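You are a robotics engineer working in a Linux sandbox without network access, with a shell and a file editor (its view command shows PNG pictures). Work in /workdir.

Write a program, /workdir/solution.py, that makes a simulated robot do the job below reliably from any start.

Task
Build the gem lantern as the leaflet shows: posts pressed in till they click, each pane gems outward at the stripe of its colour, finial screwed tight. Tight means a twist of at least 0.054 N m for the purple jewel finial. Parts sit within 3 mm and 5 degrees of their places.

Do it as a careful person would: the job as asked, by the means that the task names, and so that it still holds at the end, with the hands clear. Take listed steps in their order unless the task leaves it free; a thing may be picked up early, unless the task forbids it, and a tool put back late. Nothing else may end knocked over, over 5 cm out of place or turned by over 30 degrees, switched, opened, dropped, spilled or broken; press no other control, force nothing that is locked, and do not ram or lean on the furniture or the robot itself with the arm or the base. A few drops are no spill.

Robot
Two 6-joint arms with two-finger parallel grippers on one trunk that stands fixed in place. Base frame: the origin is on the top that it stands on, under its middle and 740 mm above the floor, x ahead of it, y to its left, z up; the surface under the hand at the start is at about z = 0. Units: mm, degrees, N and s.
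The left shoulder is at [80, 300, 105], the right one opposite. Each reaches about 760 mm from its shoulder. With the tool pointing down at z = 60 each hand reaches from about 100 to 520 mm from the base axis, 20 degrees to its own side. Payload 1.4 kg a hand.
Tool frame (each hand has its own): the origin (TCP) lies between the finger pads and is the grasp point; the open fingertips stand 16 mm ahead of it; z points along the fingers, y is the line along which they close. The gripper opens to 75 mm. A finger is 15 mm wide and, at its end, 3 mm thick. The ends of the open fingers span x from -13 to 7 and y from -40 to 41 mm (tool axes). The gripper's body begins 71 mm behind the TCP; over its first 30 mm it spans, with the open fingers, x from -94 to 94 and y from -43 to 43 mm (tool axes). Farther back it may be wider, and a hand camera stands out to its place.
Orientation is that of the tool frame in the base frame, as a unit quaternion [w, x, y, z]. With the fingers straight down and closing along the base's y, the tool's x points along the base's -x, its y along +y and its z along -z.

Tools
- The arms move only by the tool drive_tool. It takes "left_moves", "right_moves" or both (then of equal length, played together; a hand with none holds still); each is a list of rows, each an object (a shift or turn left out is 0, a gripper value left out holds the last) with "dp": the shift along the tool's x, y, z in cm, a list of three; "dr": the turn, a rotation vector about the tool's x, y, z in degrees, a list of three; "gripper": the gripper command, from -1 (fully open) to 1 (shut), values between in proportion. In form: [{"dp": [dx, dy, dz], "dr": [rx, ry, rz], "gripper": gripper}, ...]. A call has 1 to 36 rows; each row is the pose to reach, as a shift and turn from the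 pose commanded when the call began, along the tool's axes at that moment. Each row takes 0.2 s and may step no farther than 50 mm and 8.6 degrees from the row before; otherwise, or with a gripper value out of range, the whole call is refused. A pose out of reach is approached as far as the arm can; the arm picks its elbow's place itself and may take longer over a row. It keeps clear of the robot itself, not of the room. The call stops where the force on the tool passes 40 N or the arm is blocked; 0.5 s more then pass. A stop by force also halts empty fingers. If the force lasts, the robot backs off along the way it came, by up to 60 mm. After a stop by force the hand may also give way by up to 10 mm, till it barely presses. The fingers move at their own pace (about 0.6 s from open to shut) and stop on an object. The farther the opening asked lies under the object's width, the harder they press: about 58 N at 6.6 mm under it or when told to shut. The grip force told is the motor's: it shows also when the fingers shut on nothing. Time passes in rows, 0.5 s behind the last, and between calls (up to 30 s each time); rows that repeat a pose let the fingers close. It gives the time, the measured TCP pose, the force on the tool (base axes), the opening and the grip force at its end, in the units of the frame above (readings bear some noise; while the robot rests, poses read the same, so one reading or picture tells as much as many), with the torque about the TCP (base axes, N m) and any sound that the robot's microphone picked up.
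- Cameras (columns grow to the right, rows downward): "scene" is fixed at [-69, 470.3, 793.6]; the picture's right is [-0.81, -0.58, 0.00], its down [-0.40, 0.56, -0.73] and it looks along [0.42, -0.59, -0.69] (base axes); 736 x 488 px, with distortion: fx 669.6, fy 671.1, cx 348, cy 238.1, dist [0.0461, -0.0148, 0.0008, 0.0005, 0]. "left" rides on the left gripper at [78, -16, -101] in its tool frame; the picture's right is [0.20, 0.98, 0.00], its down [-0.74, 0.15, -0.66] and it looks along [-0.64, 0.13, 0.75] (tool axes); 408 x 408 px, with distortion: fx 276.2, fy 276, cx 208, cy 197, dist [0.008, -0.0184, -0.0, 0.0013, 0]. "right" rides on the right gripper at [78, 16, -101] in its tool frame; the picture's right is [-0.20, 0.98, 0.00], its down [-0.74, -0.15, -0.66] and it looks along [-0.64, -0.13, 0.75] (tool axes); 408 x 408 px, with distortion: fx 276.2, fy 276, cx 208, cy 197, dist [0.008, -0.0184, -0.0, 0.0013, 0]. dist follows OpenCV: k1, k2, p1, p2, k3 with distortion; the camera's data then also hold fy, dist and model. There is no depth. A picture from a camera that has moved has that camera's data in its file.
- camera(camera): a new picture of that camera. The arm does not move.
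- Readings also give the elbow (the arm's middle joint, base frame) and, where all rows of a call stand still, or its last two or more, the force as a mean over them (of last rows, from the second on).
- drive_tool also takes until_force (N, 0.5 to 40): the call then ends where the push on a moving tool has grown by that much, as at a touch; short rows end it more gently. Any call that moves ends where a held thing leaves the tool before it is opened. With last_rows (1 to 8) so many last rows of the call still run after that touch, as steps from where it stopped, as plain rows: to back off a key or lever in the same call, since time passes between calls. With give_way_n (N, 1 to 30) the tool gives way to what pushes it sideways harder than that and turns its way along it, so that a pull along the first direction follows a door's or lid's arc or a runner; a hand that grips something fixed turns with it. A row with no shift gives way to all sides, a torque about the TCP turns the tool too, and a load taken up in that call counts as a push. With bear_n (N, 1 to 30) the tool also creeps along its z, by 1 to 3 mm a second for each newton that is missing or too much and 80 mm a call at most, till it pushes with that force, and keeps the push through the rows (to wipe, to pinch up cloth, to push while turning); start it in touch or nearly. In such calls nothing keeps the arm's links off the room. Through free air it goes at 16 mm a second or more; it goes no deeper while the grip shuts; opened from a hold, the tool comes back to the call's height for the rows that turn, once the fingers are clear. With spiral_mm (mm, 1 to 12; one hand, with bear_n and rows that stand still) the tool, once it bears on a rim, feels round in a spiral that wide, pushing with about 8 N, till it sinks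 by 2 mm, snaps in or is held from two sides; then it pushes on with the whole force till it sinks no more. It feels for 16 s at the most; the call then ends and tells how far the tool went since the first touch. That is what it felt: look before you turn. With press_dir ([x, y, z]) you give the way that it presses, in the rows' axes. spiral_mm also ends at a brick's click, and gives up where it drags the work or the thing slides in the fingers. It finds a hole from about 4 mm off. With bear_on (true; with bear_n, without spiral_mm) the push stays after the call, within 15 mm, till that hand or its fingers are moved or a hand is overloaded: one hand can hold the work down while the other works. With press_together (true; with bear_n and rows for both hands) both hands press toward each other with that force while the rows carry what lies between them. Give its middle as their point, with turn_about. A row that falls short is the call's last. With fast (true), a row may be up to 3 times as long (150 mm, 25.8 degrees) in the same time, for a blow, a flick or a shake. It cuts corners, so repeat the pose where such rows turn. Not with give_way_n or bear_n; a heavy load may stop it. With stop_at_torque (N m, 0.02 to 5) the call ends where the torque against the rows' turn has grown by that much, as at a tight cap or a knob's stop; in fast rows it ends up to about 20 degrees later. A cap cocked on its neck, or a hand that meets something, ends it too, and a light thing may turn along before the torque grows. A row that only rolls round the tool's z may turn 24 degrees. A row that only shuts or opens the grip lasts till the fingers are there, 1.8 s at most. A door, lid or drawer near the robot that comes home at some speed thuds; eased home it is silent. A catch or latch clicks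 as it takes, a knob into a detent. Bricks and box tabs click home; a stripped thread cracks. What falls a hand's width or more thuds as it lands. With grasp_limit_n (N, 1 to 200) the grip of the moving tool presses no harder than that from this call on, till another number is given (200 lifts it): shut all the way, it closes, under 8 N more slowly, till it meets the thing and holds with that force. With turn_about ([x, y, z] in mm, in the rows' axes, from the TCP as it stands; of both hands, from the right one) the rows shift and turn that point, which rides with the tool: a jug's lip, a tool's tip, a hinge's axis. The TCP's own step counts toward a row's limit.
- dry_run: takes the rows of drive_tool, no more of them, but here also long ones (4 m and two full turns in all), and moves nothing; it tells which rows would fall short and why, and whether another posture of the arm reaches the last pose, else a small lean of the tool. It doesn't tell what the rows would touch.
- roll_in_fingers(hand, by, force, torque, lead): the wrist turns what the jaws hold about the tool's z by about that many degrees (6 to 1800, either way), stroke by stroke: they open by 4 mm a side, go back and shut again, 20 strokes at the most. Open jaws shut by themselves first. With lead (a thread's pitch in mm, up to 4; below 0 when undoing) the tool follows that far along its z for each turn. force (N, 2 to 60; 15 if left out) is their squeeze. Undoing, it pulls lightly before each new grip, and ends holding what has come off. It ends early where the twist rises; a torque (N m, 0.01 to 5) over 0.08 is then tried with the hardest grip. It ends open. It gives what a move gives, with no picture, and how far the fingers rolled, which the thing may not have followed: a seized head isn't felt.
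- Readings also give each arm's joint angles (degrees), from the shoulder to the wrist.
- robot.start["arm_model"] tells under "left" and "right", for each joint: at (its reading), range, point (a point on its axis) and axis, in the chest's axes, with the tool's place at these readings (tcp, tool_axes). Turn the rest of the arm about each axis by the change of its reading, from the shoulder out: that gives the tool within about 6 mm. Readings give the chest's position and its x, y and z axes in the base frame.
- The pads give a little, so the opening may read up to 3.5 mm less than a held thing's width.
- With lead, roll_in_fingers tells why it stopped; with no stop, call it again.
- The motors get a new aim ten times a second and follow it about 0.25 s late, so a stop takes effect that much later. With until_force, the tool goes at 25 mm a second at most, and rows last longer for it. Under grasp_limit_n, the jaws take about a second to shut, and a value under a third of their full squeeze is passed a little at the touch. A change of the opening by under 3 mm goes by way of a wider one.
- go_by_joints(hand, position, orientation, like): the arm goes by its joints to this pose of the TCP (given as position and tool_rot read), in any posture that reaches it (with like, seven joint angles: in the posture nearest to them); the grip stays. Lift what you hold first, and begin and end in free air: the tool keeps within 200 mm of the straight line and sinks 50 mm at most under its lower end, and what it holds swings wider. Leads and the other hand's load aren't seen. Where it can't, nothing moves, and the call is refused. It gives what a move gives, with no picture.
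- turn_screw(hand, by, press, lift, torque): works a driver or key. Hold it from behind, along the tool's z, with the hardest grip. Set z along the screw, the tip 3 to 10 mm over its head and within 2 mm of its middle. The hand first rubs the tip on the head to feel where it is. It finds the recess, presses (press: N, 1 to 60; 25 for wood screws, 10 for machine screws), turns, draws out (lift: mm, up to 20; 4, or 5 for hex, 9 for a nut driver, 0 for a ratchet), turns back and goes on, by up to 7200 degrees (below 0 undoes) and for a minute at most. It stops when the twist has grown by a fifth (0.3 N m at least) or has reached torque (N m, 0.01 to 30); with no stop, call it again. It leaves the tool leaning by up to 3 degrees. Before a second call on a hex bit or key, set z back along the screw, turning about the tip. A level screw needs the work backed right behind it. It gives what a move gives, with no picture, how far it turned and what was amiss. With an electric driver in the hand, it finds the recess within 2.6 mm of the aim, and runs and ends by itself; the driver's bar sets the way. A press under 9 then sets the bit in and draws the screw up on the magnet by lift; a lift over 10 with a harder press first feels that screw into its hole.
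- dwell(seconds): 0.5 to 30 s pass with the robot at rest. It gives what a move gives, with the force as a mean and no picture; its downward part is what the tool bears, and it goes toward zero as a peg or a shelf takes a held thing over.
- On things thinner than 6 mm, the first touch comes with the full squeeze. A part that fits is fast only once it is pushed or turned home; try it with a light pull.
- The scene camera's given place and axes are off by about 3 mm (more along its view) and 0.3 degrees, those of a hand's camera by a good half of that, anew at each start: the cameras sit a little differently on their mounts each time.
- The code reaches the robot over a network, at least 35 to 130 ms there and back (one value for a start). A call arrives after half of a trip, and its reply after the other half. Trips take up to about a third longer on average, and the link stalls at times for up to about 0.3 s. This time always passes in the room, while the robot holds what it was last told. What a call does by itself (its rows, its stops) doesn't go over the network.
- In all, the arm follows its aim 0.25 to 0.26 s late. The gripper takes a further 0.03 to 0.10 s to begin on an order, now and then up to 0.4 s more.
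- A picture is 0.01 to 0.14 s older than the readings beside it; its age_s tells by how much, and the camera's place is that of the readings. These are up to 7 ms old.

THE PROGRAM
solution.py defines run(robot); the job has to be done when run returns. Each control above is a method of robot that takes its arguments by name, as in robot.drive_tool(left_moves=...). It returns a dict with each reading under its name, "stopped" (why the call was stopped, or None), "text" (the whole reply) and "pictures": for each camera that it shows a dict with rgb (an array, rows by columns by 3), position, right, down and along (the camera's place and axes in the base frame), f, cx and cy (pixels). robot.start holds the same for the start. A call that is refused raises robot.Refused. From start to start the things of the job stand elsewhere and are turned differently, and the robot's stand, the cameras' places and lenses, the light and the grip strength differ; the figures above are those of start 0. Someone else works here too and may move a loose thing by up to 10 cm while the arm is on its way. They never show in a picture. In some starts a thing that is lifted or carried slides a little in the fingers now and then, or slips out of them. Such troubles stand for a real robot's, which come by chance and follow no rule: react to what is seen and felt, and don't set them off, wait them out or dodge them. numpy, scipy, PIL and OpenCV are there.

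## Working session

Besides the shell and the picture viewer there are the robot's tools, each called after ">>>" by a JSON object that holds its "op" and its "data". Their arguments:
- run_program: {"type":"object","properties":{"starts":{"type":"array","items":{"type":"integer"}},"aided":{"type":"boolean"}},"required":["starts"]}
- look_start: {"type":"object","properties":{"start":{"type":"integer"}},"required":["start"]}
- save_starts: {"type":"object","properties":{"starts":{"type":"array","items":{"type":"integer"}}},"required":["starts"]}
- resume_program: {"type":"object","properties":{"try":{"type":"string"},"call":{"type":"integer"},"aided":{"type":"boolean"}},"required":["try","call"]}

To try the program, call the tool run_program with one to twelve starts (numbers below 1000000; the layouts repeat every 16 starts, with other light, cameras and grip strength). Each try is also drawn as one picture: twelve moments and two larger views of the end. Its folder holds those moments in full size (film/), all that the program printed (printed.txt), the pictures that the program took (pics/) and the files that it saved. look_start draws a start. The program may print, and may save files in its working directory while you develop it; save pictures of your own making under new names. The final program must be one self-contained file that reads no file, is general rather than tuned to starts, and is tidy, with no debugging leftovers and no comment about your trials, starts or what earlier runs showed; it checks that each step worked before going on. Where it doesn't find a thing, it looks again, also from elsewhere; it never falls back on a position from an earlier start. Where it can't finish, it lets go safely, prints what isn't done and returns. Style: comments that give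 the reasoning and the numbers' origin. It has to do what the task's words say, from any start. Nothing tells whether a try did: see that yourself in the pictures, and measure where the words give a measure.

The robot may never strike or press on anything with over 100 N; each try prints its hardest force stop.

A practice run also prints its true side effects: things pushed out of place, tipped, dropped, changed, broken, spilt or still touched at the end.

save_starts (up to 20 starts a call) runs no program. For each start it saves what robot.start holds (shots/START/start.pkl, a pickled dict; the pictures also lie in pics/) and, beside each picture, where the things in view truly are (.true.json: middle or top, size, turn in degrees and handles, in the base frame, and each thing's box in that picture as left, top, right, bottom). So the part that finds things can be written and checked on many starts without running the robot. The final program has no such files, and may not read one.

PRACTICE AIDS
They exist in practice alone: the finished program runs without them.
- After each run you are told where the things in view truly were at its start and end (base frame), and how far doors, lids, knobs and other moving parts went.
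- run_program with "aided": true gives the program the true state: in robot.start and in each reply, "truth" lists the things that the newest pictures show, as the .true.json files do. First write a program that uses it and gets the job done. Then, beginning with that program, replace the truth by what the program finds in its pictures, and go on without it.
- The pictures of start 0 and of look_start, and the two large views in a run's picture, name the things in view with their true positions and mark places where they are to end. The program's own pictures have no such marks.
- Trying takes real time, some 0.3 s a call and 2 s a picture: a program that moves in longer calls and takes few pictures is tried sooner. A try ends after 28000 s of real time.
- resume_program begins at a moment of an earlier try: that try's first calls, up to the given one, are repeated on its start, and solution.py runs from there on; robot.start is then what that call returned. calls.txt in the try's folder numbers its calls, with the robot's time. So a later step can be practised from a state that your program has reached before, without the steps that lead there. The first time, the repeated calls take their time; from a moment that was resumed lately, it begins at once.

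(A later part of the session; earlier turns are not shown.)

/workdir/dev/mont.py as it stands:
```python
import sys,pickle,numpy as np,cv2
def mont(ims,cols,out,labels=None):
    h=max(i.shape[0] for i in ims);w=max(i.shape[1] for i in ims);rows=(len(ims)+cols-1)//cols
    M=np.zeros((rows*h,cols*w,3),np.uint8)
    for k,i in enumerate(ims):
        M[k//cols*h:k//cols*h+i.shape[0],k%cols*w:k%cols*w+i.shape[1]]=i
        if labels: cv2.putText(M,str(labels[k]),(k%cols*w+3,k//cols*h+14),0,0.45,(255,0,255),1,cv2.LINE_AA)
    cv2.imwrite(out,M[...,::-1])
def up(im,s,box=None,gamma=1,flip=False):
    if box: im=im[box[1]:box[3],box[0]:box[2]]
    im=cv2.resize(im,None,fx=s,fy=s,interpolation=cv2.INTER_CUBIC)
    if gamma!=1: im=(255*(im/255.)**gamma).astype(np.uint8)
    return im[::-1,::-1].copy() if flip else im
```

View /workdir/runs/054_start1031/film.png

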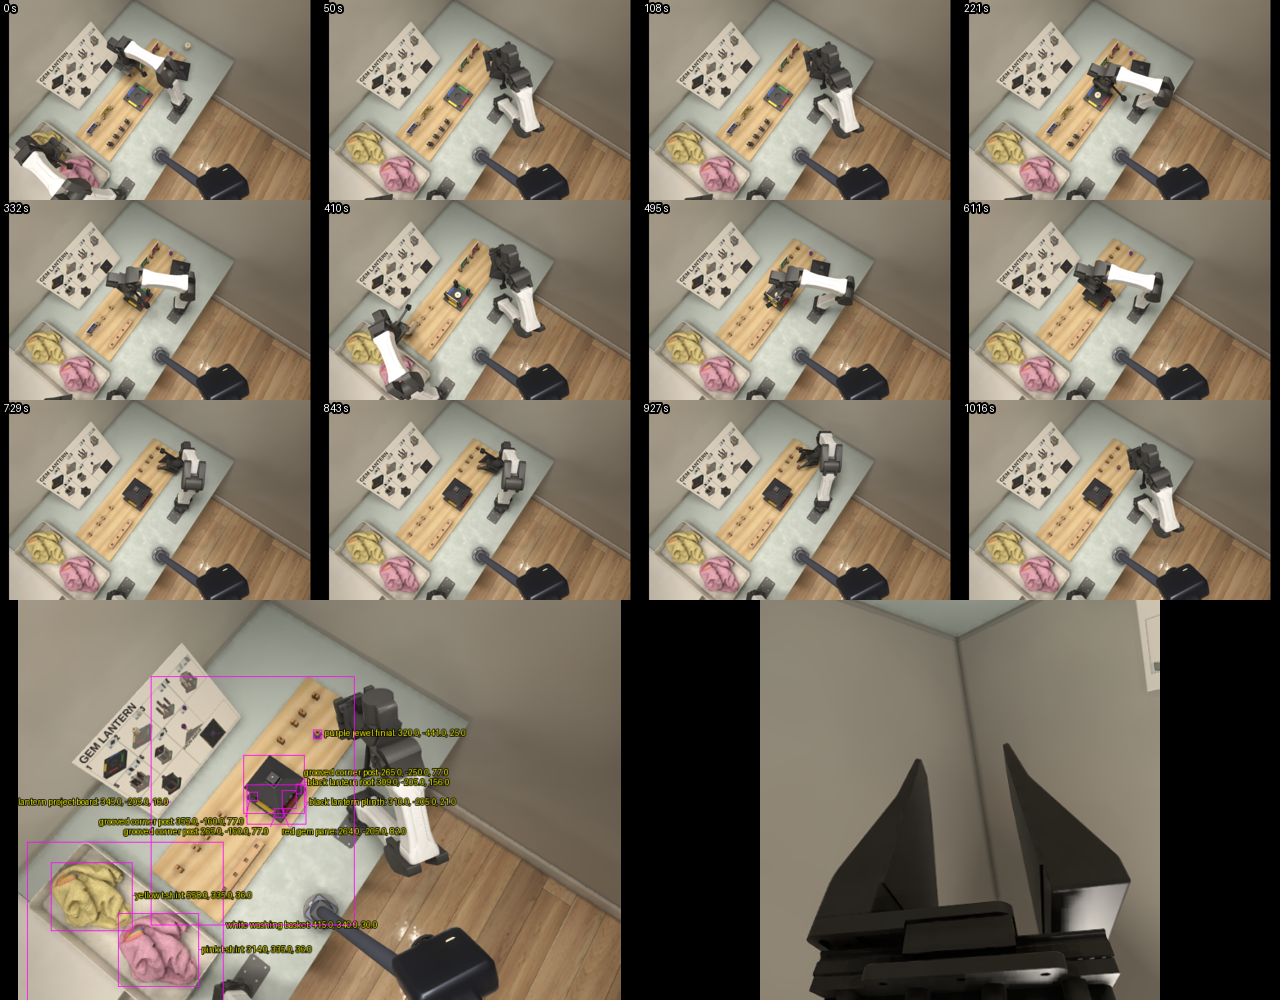

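```bash
cd /workdir && ls runs/054_start1031 runs/054_start1031/pics | tail -60; tail -170 runs/054_start1031/calls.txt | cut -c1-150; cat dev/t75.py dev/t76.py dev/harness.py
```

```text
428_right.json
428_right.png
430_right.json
430_right.png
433_scene.json
433_scene.png
435_right.json
435_right.png
437_right.json
437_right.png
439_right.json
439_right.png
442_scene.json
442_scene.png
444_right.json
444_right.png
446_right.json
446_right.png
448_right.json
448_right.png
451_scene.json
451_scene.png
453_right.json
453_right.png
455_right.json
455_right.png
457_right.json
457_right.png
460_scene.json
460_scene.png
462_right.json
462_right.png
464_right.json
464_right.png
466_right.json
466_right.png
469_scene.json
469_scene.png
471_right.json
471_right.png
473_right.json
473_right.png
475_right.json
475_right.png
478_scene.json
478_scene.png
480_right.json
480_right.png
482_right.json
482_right.png
484_right.json
484_right.png
487_scene.json
487_scene.png
489_right.json
489_right.png
491_right.json
491_right.png
493_right.json
493_right.png
292 553.6 s drive_tool
293 553.6 s camera
294 558.9 s drive_tool
295 560.3 s drive_tool
296 561.6 s drive_tool
297 563.0 s drive_tool
298 564.6 s drive_tool
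299 567.4 s drive_tool
300 567.4 s camera
301 567.5 s camera
302 574.4 s drive_tool
303 574.4 s camera
304 575.6 s drive_tool
305 578.2 s drive_tool
306 578.2 s camera
307 579.5 s drive_tool
308 580.6 s drive_tool
309 582.6 s drive_tool
310 585.2 s drive_tool
311 591.7 s drive_tool
312 591.8 s camera
313 592.3 s camera
314 593.9 s drive_tool
315 594.0 s camera
316 595.7 s drive_tool
317 596.8 s drive_tool
318 598.0 s drive_tool
319 599.1 s drive_tool
320 600.9 s drive_tool
321 602.3 s drive_tool
322 603.4 s drive_tool
323 604.8 s drive_tool
324 606.1 s drive_tool
325 608.4 s drive_tool
326 610.5 s drive_tool
327 610.6 s camera
328 610.7 s camera
329 616.3 s drive_tool
330 616.4 s camera
331 617.6 s drive_tool
332 620.0 s drive_tool
333 620.0 s camera
334 621.3 s drive_tool
335 624.3 s drive_tool
336 626.9 s drive_tool
337 629.9 s drive_tool
338 631.6 s drive_tool
339 634.8 s drive_tool
340 634.9 s camera
341 638.6 s drive_tool
342 638.6 s camera
343 642.4 s drive_tool
344 642.4 s camera
345 646.6 s drive_tool
346 646.7 s camera
347 651.6 s drive_tool
348 651.6 s camera
349 670.4 s drive_tool
350 670.4 s camera
351 671.7 s drive_tool
352 672.9 s drive_tool
353 672.9 s camera
354 676.7 s drive_tool
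355 676.8 s camera
356 681.1 s drive_tool
357 681.1 s camera
358 698.3 s drive_tool
359 698.4 s camera
360 699.7 s drive_tool
361 700.9 s drive_tool
362 700.9 s camera
363 705.3 s drive_tool
364 705.4 s camera
365 709.7 s drive_tool
366 709.7 s camera
367 726.7 s drive_tool
368 726.8 s camera
369 728.1 s drive_tool
370 729.2 s drive_tool
371 729.3 s camera
372 733.7 s drive_tool
373 733.7 s camera
374 738.0 s drive_tool
375 738.0 s camera
376 755.2 s drive_tool
377 755.3 s camera
378 756.6 s drive_tool
379 757.7 s drive_tool
380 757.8 s camera
381 762.2 s drive_tool
382 762.2 s camera
383 766.5 s drive_tool
384 766.6 s camera
385 783.7 s drive_tool
386 783.7 s camera
387 785.0 s drive_tool
388 786.2 s drive_tool
389 786.2 s camera
390 790.6 s drive_tool
391 790.7 s camera
392 794.9 s drive_tool
393 795.0 s camera
394 812.0 s drive_tool
395 812.1 s camera
396 813.4 s drive_tool
397 814.6 s drive_tool
398 814.6 s camera
399 818.4 s drive_tool
400 818.4 s camera
401 822.7 s drive_tool
402 822.8 s camera
403 840.3 s drive_tool
404 840.3 s camera
405 841.6 s drive_tool
406 842.8 s drive_tool
407 842.9 s camera
408 847.2 s drive_tool
409 847.3 s camera
410 851.6 s drive_tool
411 851.6 s camera
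412 868.8 s drive_tool
413 868.8 s camera
414 870.1 s drive_tool
415 871.3 s drive_tool
416 871.3 s camera
417 875.1 s drive_tool
418 875.1 s camera
419 879.4 s drive_tool
420 879.5 s camera
421 896.5 s drive_tool
422 896.5 s camera
423 897.8 s drive_tool
424 899.0 s drive_tool
425 899.0 s camera
426 902.8 s drive_tool
427 902.9 s camera
428 907.2 s drive_tool
429 907.2 s camera
430 924.0 s drive_tool
431 924.0 s camera
432 925.3 s drive_tool
433 926.5 s drive_tool
434 926.5 s camera
435 930.1 s drive_tool
436 930.1 s camera
437 934.4 s drive_tool
438 934.5 s camera
439 951.6 s drive_tool
440 951.7 s camera
441 953.0 s drive_tool
442 954.1 s drive_tool
443 954.2 s camera
444 958.6 s drive_tool
445 958.6 s camera
446 962.9 s drive_tool
447 963.0 s camera
448 980.5 s drive_tool
449 980.6 s camera
450 981.9 s drive_tool
451 983.0 s drive_tool
452 983.1 s camera
453 986.9 s drive_tool
454 986.9 s camera
455 991.2 s drive_tool
456 991.2 s camera
457 1008.2 s drive_tool
458 1008.2 s camera
459 1009.5 s drive_tool
460 1010.7 s drive_tool
461 1015.7 s drive_tool
import json,glob,sys,numpy as np
for s in sys.argv[1:]:
    d=f'/workdir/runs/{s}'
    fs=sorted(glob.glob(d+'/pics/*.png'),key=lambda g:int(g.split('/')[-1].split('_')[0]))
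    print('==',s,len(fs))
    out=[]
    for f in fs[58:85]:
        n=f.split('/')[-1][:-4]
        if 'scene' in f: out.append(n[:5]);continue
        j=json.load(open(f[:-3]+'json'));t=np.array(j['position'])+127*np.array(j['along'])
        out.append(f"{n[:5]}({t[0]:.0f},{t[1]:.0f},{t[2]:.0f})")
    print(' '.join(out))
import json,glob,numpy as np
from PIL import Image
from mont import mont
S={1009:(['000_scene','381_scene','383_right','386_right','394_scene','406_right'],(315,-560)),
   1015:(['000_scene','358_scene','371_scene','373_right','376_scene','388_right'],(330,-525)),
   1017:(['000_scene','367_scene','369_right','372_right','378_scene','384_right'],(298,-644))}
ims=[];lab=[]
for s,(ns,c) in S.items():
    d=f'/workdir/runs/045_start{s}/pics/'
    j=json.load(open(d+'000_scene.json'))
    for n in ns:
        im=Image.open(d+n+'.png').convert('RGB')
        if 'scene' in n:
            v=np.array([*c,15])-j['position'];z=v@j['along'];u=j['cx']+j['f']*(v@j['right'])/z;w=j['cy']+j['f']*(v@j['down'])/z
            im=im.crop((u-55,w-55,u+55,w+55))
        else: im=im.rotate(180)
        ims.append(np.array(im.resize((320,320),Image.LANCZOS)));lab.append(f'{s} {n}')
mont([(255*(i/255)**.8).astype(np.uint8) for i in ims],6,'/workdir/tmp/b.png',lab)
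"""development wrapper: logs calls, pictures and beliefs"""
import glob,pickle,sys,os,time,types,traceback,json
import numpy as np
def load():
    src=''.join(open(f).read() for f in sorted(glob.glob('/workdir/frozen/*.py')))
    fn=os.path.abspath('all.py') if '/runs/' in os.getcwd() else '/workdir/tmp/all.py'
    open(fn,'w').write(src)
    m=types.ModuleType('sol');sys.modules['sol']=m;exec(compile(src,fn,'exec'),m.__dict__);return m
S=load()
np.set_printoptions(precision=1,suppress=True,linewidth=200)
def fmt(P): return '%s r%s'%(S.at(P).round(1),np.r_[np.degrees(P[:2,2]),S.yaw_of(P)].round(1))
class Rec:
    def __init__(s,robot,start=None,n0=0):
        s.r=robot;s.start=start or robot.start;s.Refused=robot.Refused;s.n=n0;s.world=None;s.truth={};s.open=None;s.file=open('rec2.pkl','wb');s.t=0
        s.note(robot.start);s.t0=time.time();pickle.dump(s.start,open('start.pkl','wb'))
    def note(s,r):
        for t in r.get('truth') or []:
            if isinstance(t,dict) and 'name' in t and 'centre' in t:
                o=s.truth.get(t['name']);s.truth[t['name']]=t
                if o and 'post' not in t['name'] and (np.abs(np.subtract(o['centre'],t['centre'])).max()>1.5 or abs(o.get('tilt',0)-t.get('tilt',0))>2):
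                    O=[b for n,b in s.truth.items() if 'project board' in n][0]['centre']
                    print('   TRUE',t['name'],np.array(t['centre'])-[O[0]-35,O[1],0],t.get('yaw'),t.get('tilt'))
    def flush(s):
        if s.open is not None:
            w=s.world;d=s.open;s.open=None
            d['cam']=w.camera(S.Picture(d['camera'],d['data']));d['parts']={p.name:w.pose(p) for p in w.known()};d['belief']=belief(w)
            d['data']={k:v for k,v in d['data'].items() if k!='rgb'};pickle.dump(('pic',d),s.file);s.file.flush()
    def __getattr__(s,name):
        def call(**kw):
            s.flush()
            r=getattr(s.r,name)(**kw);s.n+=1
            who='>'.join(f.name for f in traceback.extract_stack() if f.filename.endswith('all.py') and f.name not in('run','drive','snap','build','attempt','install','advance','seat'))
            pickle.dump(('log',(s.n,name,kw,{k:v for k,v in r.items() if k!='pictures'})),s.file)
            if name=='camera':
                c=kw['camera'];s.open=dict(n=s.n,camera=c,data=r['pictures'][c],truth=r.get('truth'),who=who);print(s.n,'PIC',c,who)
            else:
                h=kw.get('hand') or ('left' if 'left_moves' in kw else 'right');s.t=r['time_s']
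                extra=[l for l in r['text'].split('\n') if not l.startswith(('left_','right_','chest','time_s','head','left joints','right joints'))]
                f=r.get(h+'_mean force',r[h+'_contact_force'])
                print(s.n,h[0].upper(),who,len(kw.get(h+'_moves',[])),' '.join('%s=%s'%(k,v) for k,v in kw.items() if 'moves' not in k and 'dir' not in k),'t%.0f'%r['time_s'],np.array(r[h+'_position']),'F',np.array(f),'tz %.2f'%r[h+'_ft_torque'][2],'w',r[h+'_width'],'g%.0f'%r[h+'_gripper_force'],'STOP '+r['stopped'] if r['stopped'] else '',' '.join(extra)[:300])
            s.note(r)
            return r
        return call
def enc(v):
    if isinstance(v,S.Part): return ('part',v.name)
    if isinstance(v,S.Spot): return ('spot',[enc(x) for x in v])
    return v
def dec(w,v):
    if isinstance(v,tuple) and v and v[0]=='part': return [q for q in w.parts if q.name==v[1]][0]
    if isinstance(v,tuple) and v and v[0]=='spot': return S.Spot(*[dec(w,x) for x in v[1]])
    return v
def belief(w):
    return dict(state=w.state.copy(),spread=w.spread.astype(np.float64),mount=dict(w.mount),told=dict(w.told),joints=dict(w.joints),width=dict(w.width),
        parts=[{k:enc(v) for k,v in p.__dict__.items() if k!='shape'} for p in w.parts])
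def restore(w,b):
    w.state=b['state'].copy();w.spread=b['spread'].copy();w.mount=dict(b['mount']);w.told=dict(b['told']);w.joints=dict(b['joints']);w.width=dict(b['width'])
    for p,d in zip(w.parts,b['parts']): p.__dict__.update({k:dec(w,v) for k,v in d.items()})
def spy(owner,name,after=None,before=None):
    f=getattr(owner,name,None)
    if f is None: return
    def g(*a,**k):
        if before: before(*a,**k)
        r=f(*a,**k)
        if after: after(r,*a,**k)
        return r
    setattr(owner,name,g)
def instrument(rec):
    W=S.World;init=W.__init__;meas=W.measure
    def i2(self,robot): init(self,robot);rec.world=self
    def m2(self,picture,part=None,*a,**k):
        c0=self.camera(picture)
        sh=meas(self,picture,part,*a,**k)
        if sh is not None:
            print('      ',part.name if part else 'board','%.2f'%sh,(fmt(self.pose(part))+' sd%s'%np.sqrt(np.diag(self.spread)[self.slot[part]]) if part else ''),'dcam',S.at(self.camera(picture))-S.at(c0),'own %s'%self.state[self.slot[part]] if part and part.hand else '')
        return sh
    W.__init__=i2;W.measure=m2
    spy(S,'plan',lambda r,w,p,*g:print('PLAN',p.name,[(m.hand,round(float(m.cost),1),round(180-S.tilt_of(m.grasp))) for m in r]))
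    spy(S,'misfit',lambda r,w,p,g:r<3 and print('SEATED',p.name,r<=1,round(r,2),fmt(S.inv(w.pose(g.base)@g.pose)@w.pose(p))))
    spy(S.Transfer,'lift_off',lambda r,T:print('     LIFT_OFF',r))
    spy(S.Transfer,'strain',lambda r,T,h:print('     strain at %.1f: %.1f slack %.1f'%(h,r,T.slack),S.at(S.inv(T.goal())@T.world.pose(T.part))))
    spy(S.Transfer,'on_stud',lambda r,T:print('     ON_STUD',r))
    spy(S.Scout,'examine',lambda r,s,p,P:print('EXAMINED',p.name,r,fmt(P),fmt(s.world.pose(p)) if r else ''))
    spy(S,'fits_at',lambda r,v,p,x:print('     fits',p.name,x,[(round(float(f.merit),1),round(f.share,2),round(S.tilt_of(f.pose))) for f in r[:3]]))
    spy(S.Builder,'advance',before=lambda B,p,g:checkpoint(rec,str(rec.n),B.arms))
    spy(S.Screw,'__init__',before=lambda s,w,arms:checkpoint(rec,str(rec.n),arms))
    spy(S.Scout,'get_bearings',lambda r,s:checkpoint(rec,str(rec.n),s.arms))
def session(robot,body,start=None,n0=0):
    out=sys.stdout;sys.stdout=open('out.txt','w',1)
    def p2(*a): print('!',*a);print(rec.n,*a,file=out)
    S.print=p2
    rec=Rec(robot,start,n0);instrument(rec);c0=time.process_time()
    try: body(rec)
    except Exception: traceback.print_exc(file=sys.stdout);print(traceback.format_exc()[-400:],file=out)
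    rec.flush();rec.file.close()
    print('calls',rec.n,'real %.0f'%(time.time()-rec.t0),'cpu %.0f'%(time.process_time()-c0),file=out)
    sys.stdout=out
def true_pose(rec,part):
    O=[t for n,t in rec.truth.items() if 'project board' in n][0]['centre']
    t=[t for n,t in rec.truth.items() if part.name in n]
    if t: return S.shift(np.array(t[0]['centre'])-[O[0]-35,O[1],0])@S.yawed(t[0]['yaw'])@S.shift(0,0,-t[0]['size'][2]/2)
def checkpoint(rec,name,arms):
    rec.flush();os.makedirs('ck',exist_ok=True);pickle.dump(dict(n=rec.n,belief=belief(rec.world),aims={h:a.aim for h,a in arms.items()},truth=rec.truth),open(f'ck/{name}.pkl','wb'));print('CK',name)
def resumed(robot,run,n,body=None):
    d=glob.glob('/workdir/runs/'+run)[0];c=pickle.load(open(f'{d}/ck/{n}.pkl','rb'))
    def b(rec):
        rec.truth={**c['truth'],**rec.truth}
        B=S.Builder(rec);restore(B.world,c['belief'])
        for h,a in B.arms.items(): a.aim=c['aims'][h]
        if body: return body(rec,B)
        S.Builder=lambda robot:B;S.run(rec)
    session(robot,b,pickle.load(open(d+'/start.pkl','rb')),c['n'])
def with_drops(names,seed=0):
    """test aid: opens the gripper once on the way for each of these parts"""
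    todo=set(names);follow=S.Arm.follow
    def f(arm,path,width=None):
        p=arm.load()
        if p and p.name in todo:
            todo.discard(p.name);rng=np.random.default_rng([seed,len(todo),int(abs(arm.world.state).sum()*1000)])
            t=rng.uniform(0.05,1);k=max(int(len(path)*t),3);follow(arm,path[:k]);print('! TESTDROP',p.name,round(t,2),fmt(arm.world.pose(p)))
            arm.grip(S.GRIPS[p.kind].width+14);arm.grip(0,rows=6)
        return follow(arm,path,width)
    S.Arm.follow=f
def with_shove(rec,when,way,off=4):
    """test aid: the left hand pushes the plinth away behind the program's back"""
    B1=S.Builder(rec);w1=B1.world;q0=dict(w1.joints);B1.scout.get_bearings()
    def sync(src,dst):
        dst.world.hear(src.world.reply)
        for a in dst.arms.values(): a.relax()
    def shove():
        a=B1.arms['left'];back=w1.joints['left'].copy();d=S.unit(np.r_[way,0]);n=np.cross(S.UP,d)
        p0=-d*84+n*off+[0,0,26];p1=p0+d*(14+S.norm(way));to=p0-S.at(w1.links('left')[0]);yaw=np.degrees(np.arctan2(to[1],to[0]))
        P=lambda p:S.hold(p,yaw,12)
        a.travel(P(p0+[0,0,45]),10);a.line(P(p0),10);a.line(P(p1),5,touching=True);a.relax();a.line(P(p1-8*d+[0,0,60]),10)
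        w1.forget(w1.plinth);a.travel(back,75);print('! TESTSHOVE',when,way)
    if when=='early': shove()
    for h,a in B1.arms.items(): a.travel(S.TUCKED);a.follow(S.joint_path([w1.joints[h],S.raised(q0[h],20),q0[h]])[0],75)
    rec.flush();B2=S.Builder(rec);todo=[1]
    def once(*a,**k):
        if todo: todo.pop();sync(B2,B1);shove();sync(B1,B2)
    spy(S.Scout,'find_board',lambda r,s,p:sync(B1,B2) if B2.world.reply is rec.start else 0)
    if when=='calibrate': spy(S.Scout,'calibrate',before=once)
    if when=='carry': spy(S.Transfer,'hover',before=once)
    S.Builder=lambda robot:B2;S.run(rec)
def with_candle_at(rec,xy,stale=False,whole=False):
    """test aid: sets the candle down at a place of the base frame, forgets it, and hides it from the scene camera"""
    B=S.Builder(rec);w=B.world;B.scout.get_bearings();B.scout.check_loose_parts(w.candle);old=S.spot_of(w,w.candle)
    goal=S.Spot(None,S.resting(S.CANDLE,w.pose(w.stand)@S.shift(*xy,0)))
    m=S.plan(w,w.candle,goal);S.print('plan',[(x.hand,round(x.cost,1)) for x in m])
    B.check_seat=lambda p,g:S.norm(S.at(w.pose(p))-S.at(w.place(g)))<12;B.install(w.candle,goal);w.candle.built=False;w.candle.failed=[];del B.check_seat
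    B.stand_clear();w.forget(w.candle);w.candle.hint=old if stale else None;S.print('hidden')
    S.Scout.sweep=lambda s:iter(())
    B.install(w.candle,S.Spot(w.plinth,S.shift(0,0,-S.RECESS_DEPTH),S.RECESS_DEPTH));S.print('candle in')
    if whole: S.print('survey',len(list(B.scout.survey(np.zeros(3)))))
    B.stand_clear()
```

```bash
cd /workdir/dev && ls ../runs/054_start1031/pics/*.png | sed 's/.*\///' | sort -n | awk -F_ '$1>335' | tr '\n' ' ' && cat mont.py && cat > t90.py <<'E'
import glob,sys,numpy as np
from PIL import Image
from mont import mont
d='/workdir/runs/'+sys.argv[1]+'/pics/'
fs=[f for f in sorted(glob.glob(d+'*.png'),key=lambda g:int(g.split('/')[-1].split('_')[0])) if int(sys.argv[2])<=int(f.split('/')[-1].split('_')[0])<=int(sys.argv[3]) and 'scene' not in f]
mont([np.array(Image.open(f).convert('RGB').rotate(180)) for f in fs],4,'/workdir/tmp/b.png',[f.split('/')[-1] for f in fs])
E
python3 t90.py 054_start1031 360 404
```

```text
336_scene.png 338_right.png 341_right.png 347_right.png 348_scene.png 350_right.png 362_right.png 363_scene.png 365_right.png 368_right.png 375_scene.png 377_right.png 379_scene.png 381_right.png 383_right.png 385_right.png 388_scene.png 390_right.png 392_right.png 394_right.png 397_scene.png 399_right.png 401_right.png 403_right.png 406_scene.png 408_right.png 410_right.png 412_right.png 415_scene.png 417_right.png 419_right.png 421_right.png 424_scene.png 426_right.png 428_right.png 430_right.png 433_scene.png 435_right.png 437_right.png 439_right.png 442_scene.png 444_right.png 446_right.png 448_right.png 451_scene.png 453_right.png 455_right.png 457_right.png 460_scene.png 462_right.png 464_right.png 466_right.png 469_scene.png 471_right.png 473_right.png 475_right.png 478_scene.png 480_right.png 482_right.png 484_right.png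 487_scene.png 489_right.png 491_right.png 493_right.png import sys,pickle,numpy as np,cv2
def mont(ims,cols,out,labels=None):
    h=max(i.shape[0] for i in ims);w=max(i.shape[1] for i in ims);rows=(len(ims)+cols-1)//cols
    M=np.zeros((rows*h,cols*w,3),np.uint8)
    for k,i in enumerate(ims):
        M[k//cols*h:k//cols*h+i.shape[0],k%cols*w:k%cols*w+i.shape[1]]=i
        if labels: cv2.putText(M,str(labels[k]),(k%cols*w+3,k//cols*h+14),0,0.45,(255,0,255),1,cv2.LINE_AA)
    cv2.imwrite(out,M[...,::-1])
def up(im,s,box=None,gamma=1,flip=False):
    if box: im=im[box[1]:box[3],box[0]:box[2]]
    im=cv2.resize(im,None,fx=s,fy=s,interpolation=cv2.INTER_CUBIC)
    if gamma!=1: im=(255*(im/255.)**gamma).astype(np.uint8)
    return im[::-1,::-1].copy() if flip else im
```

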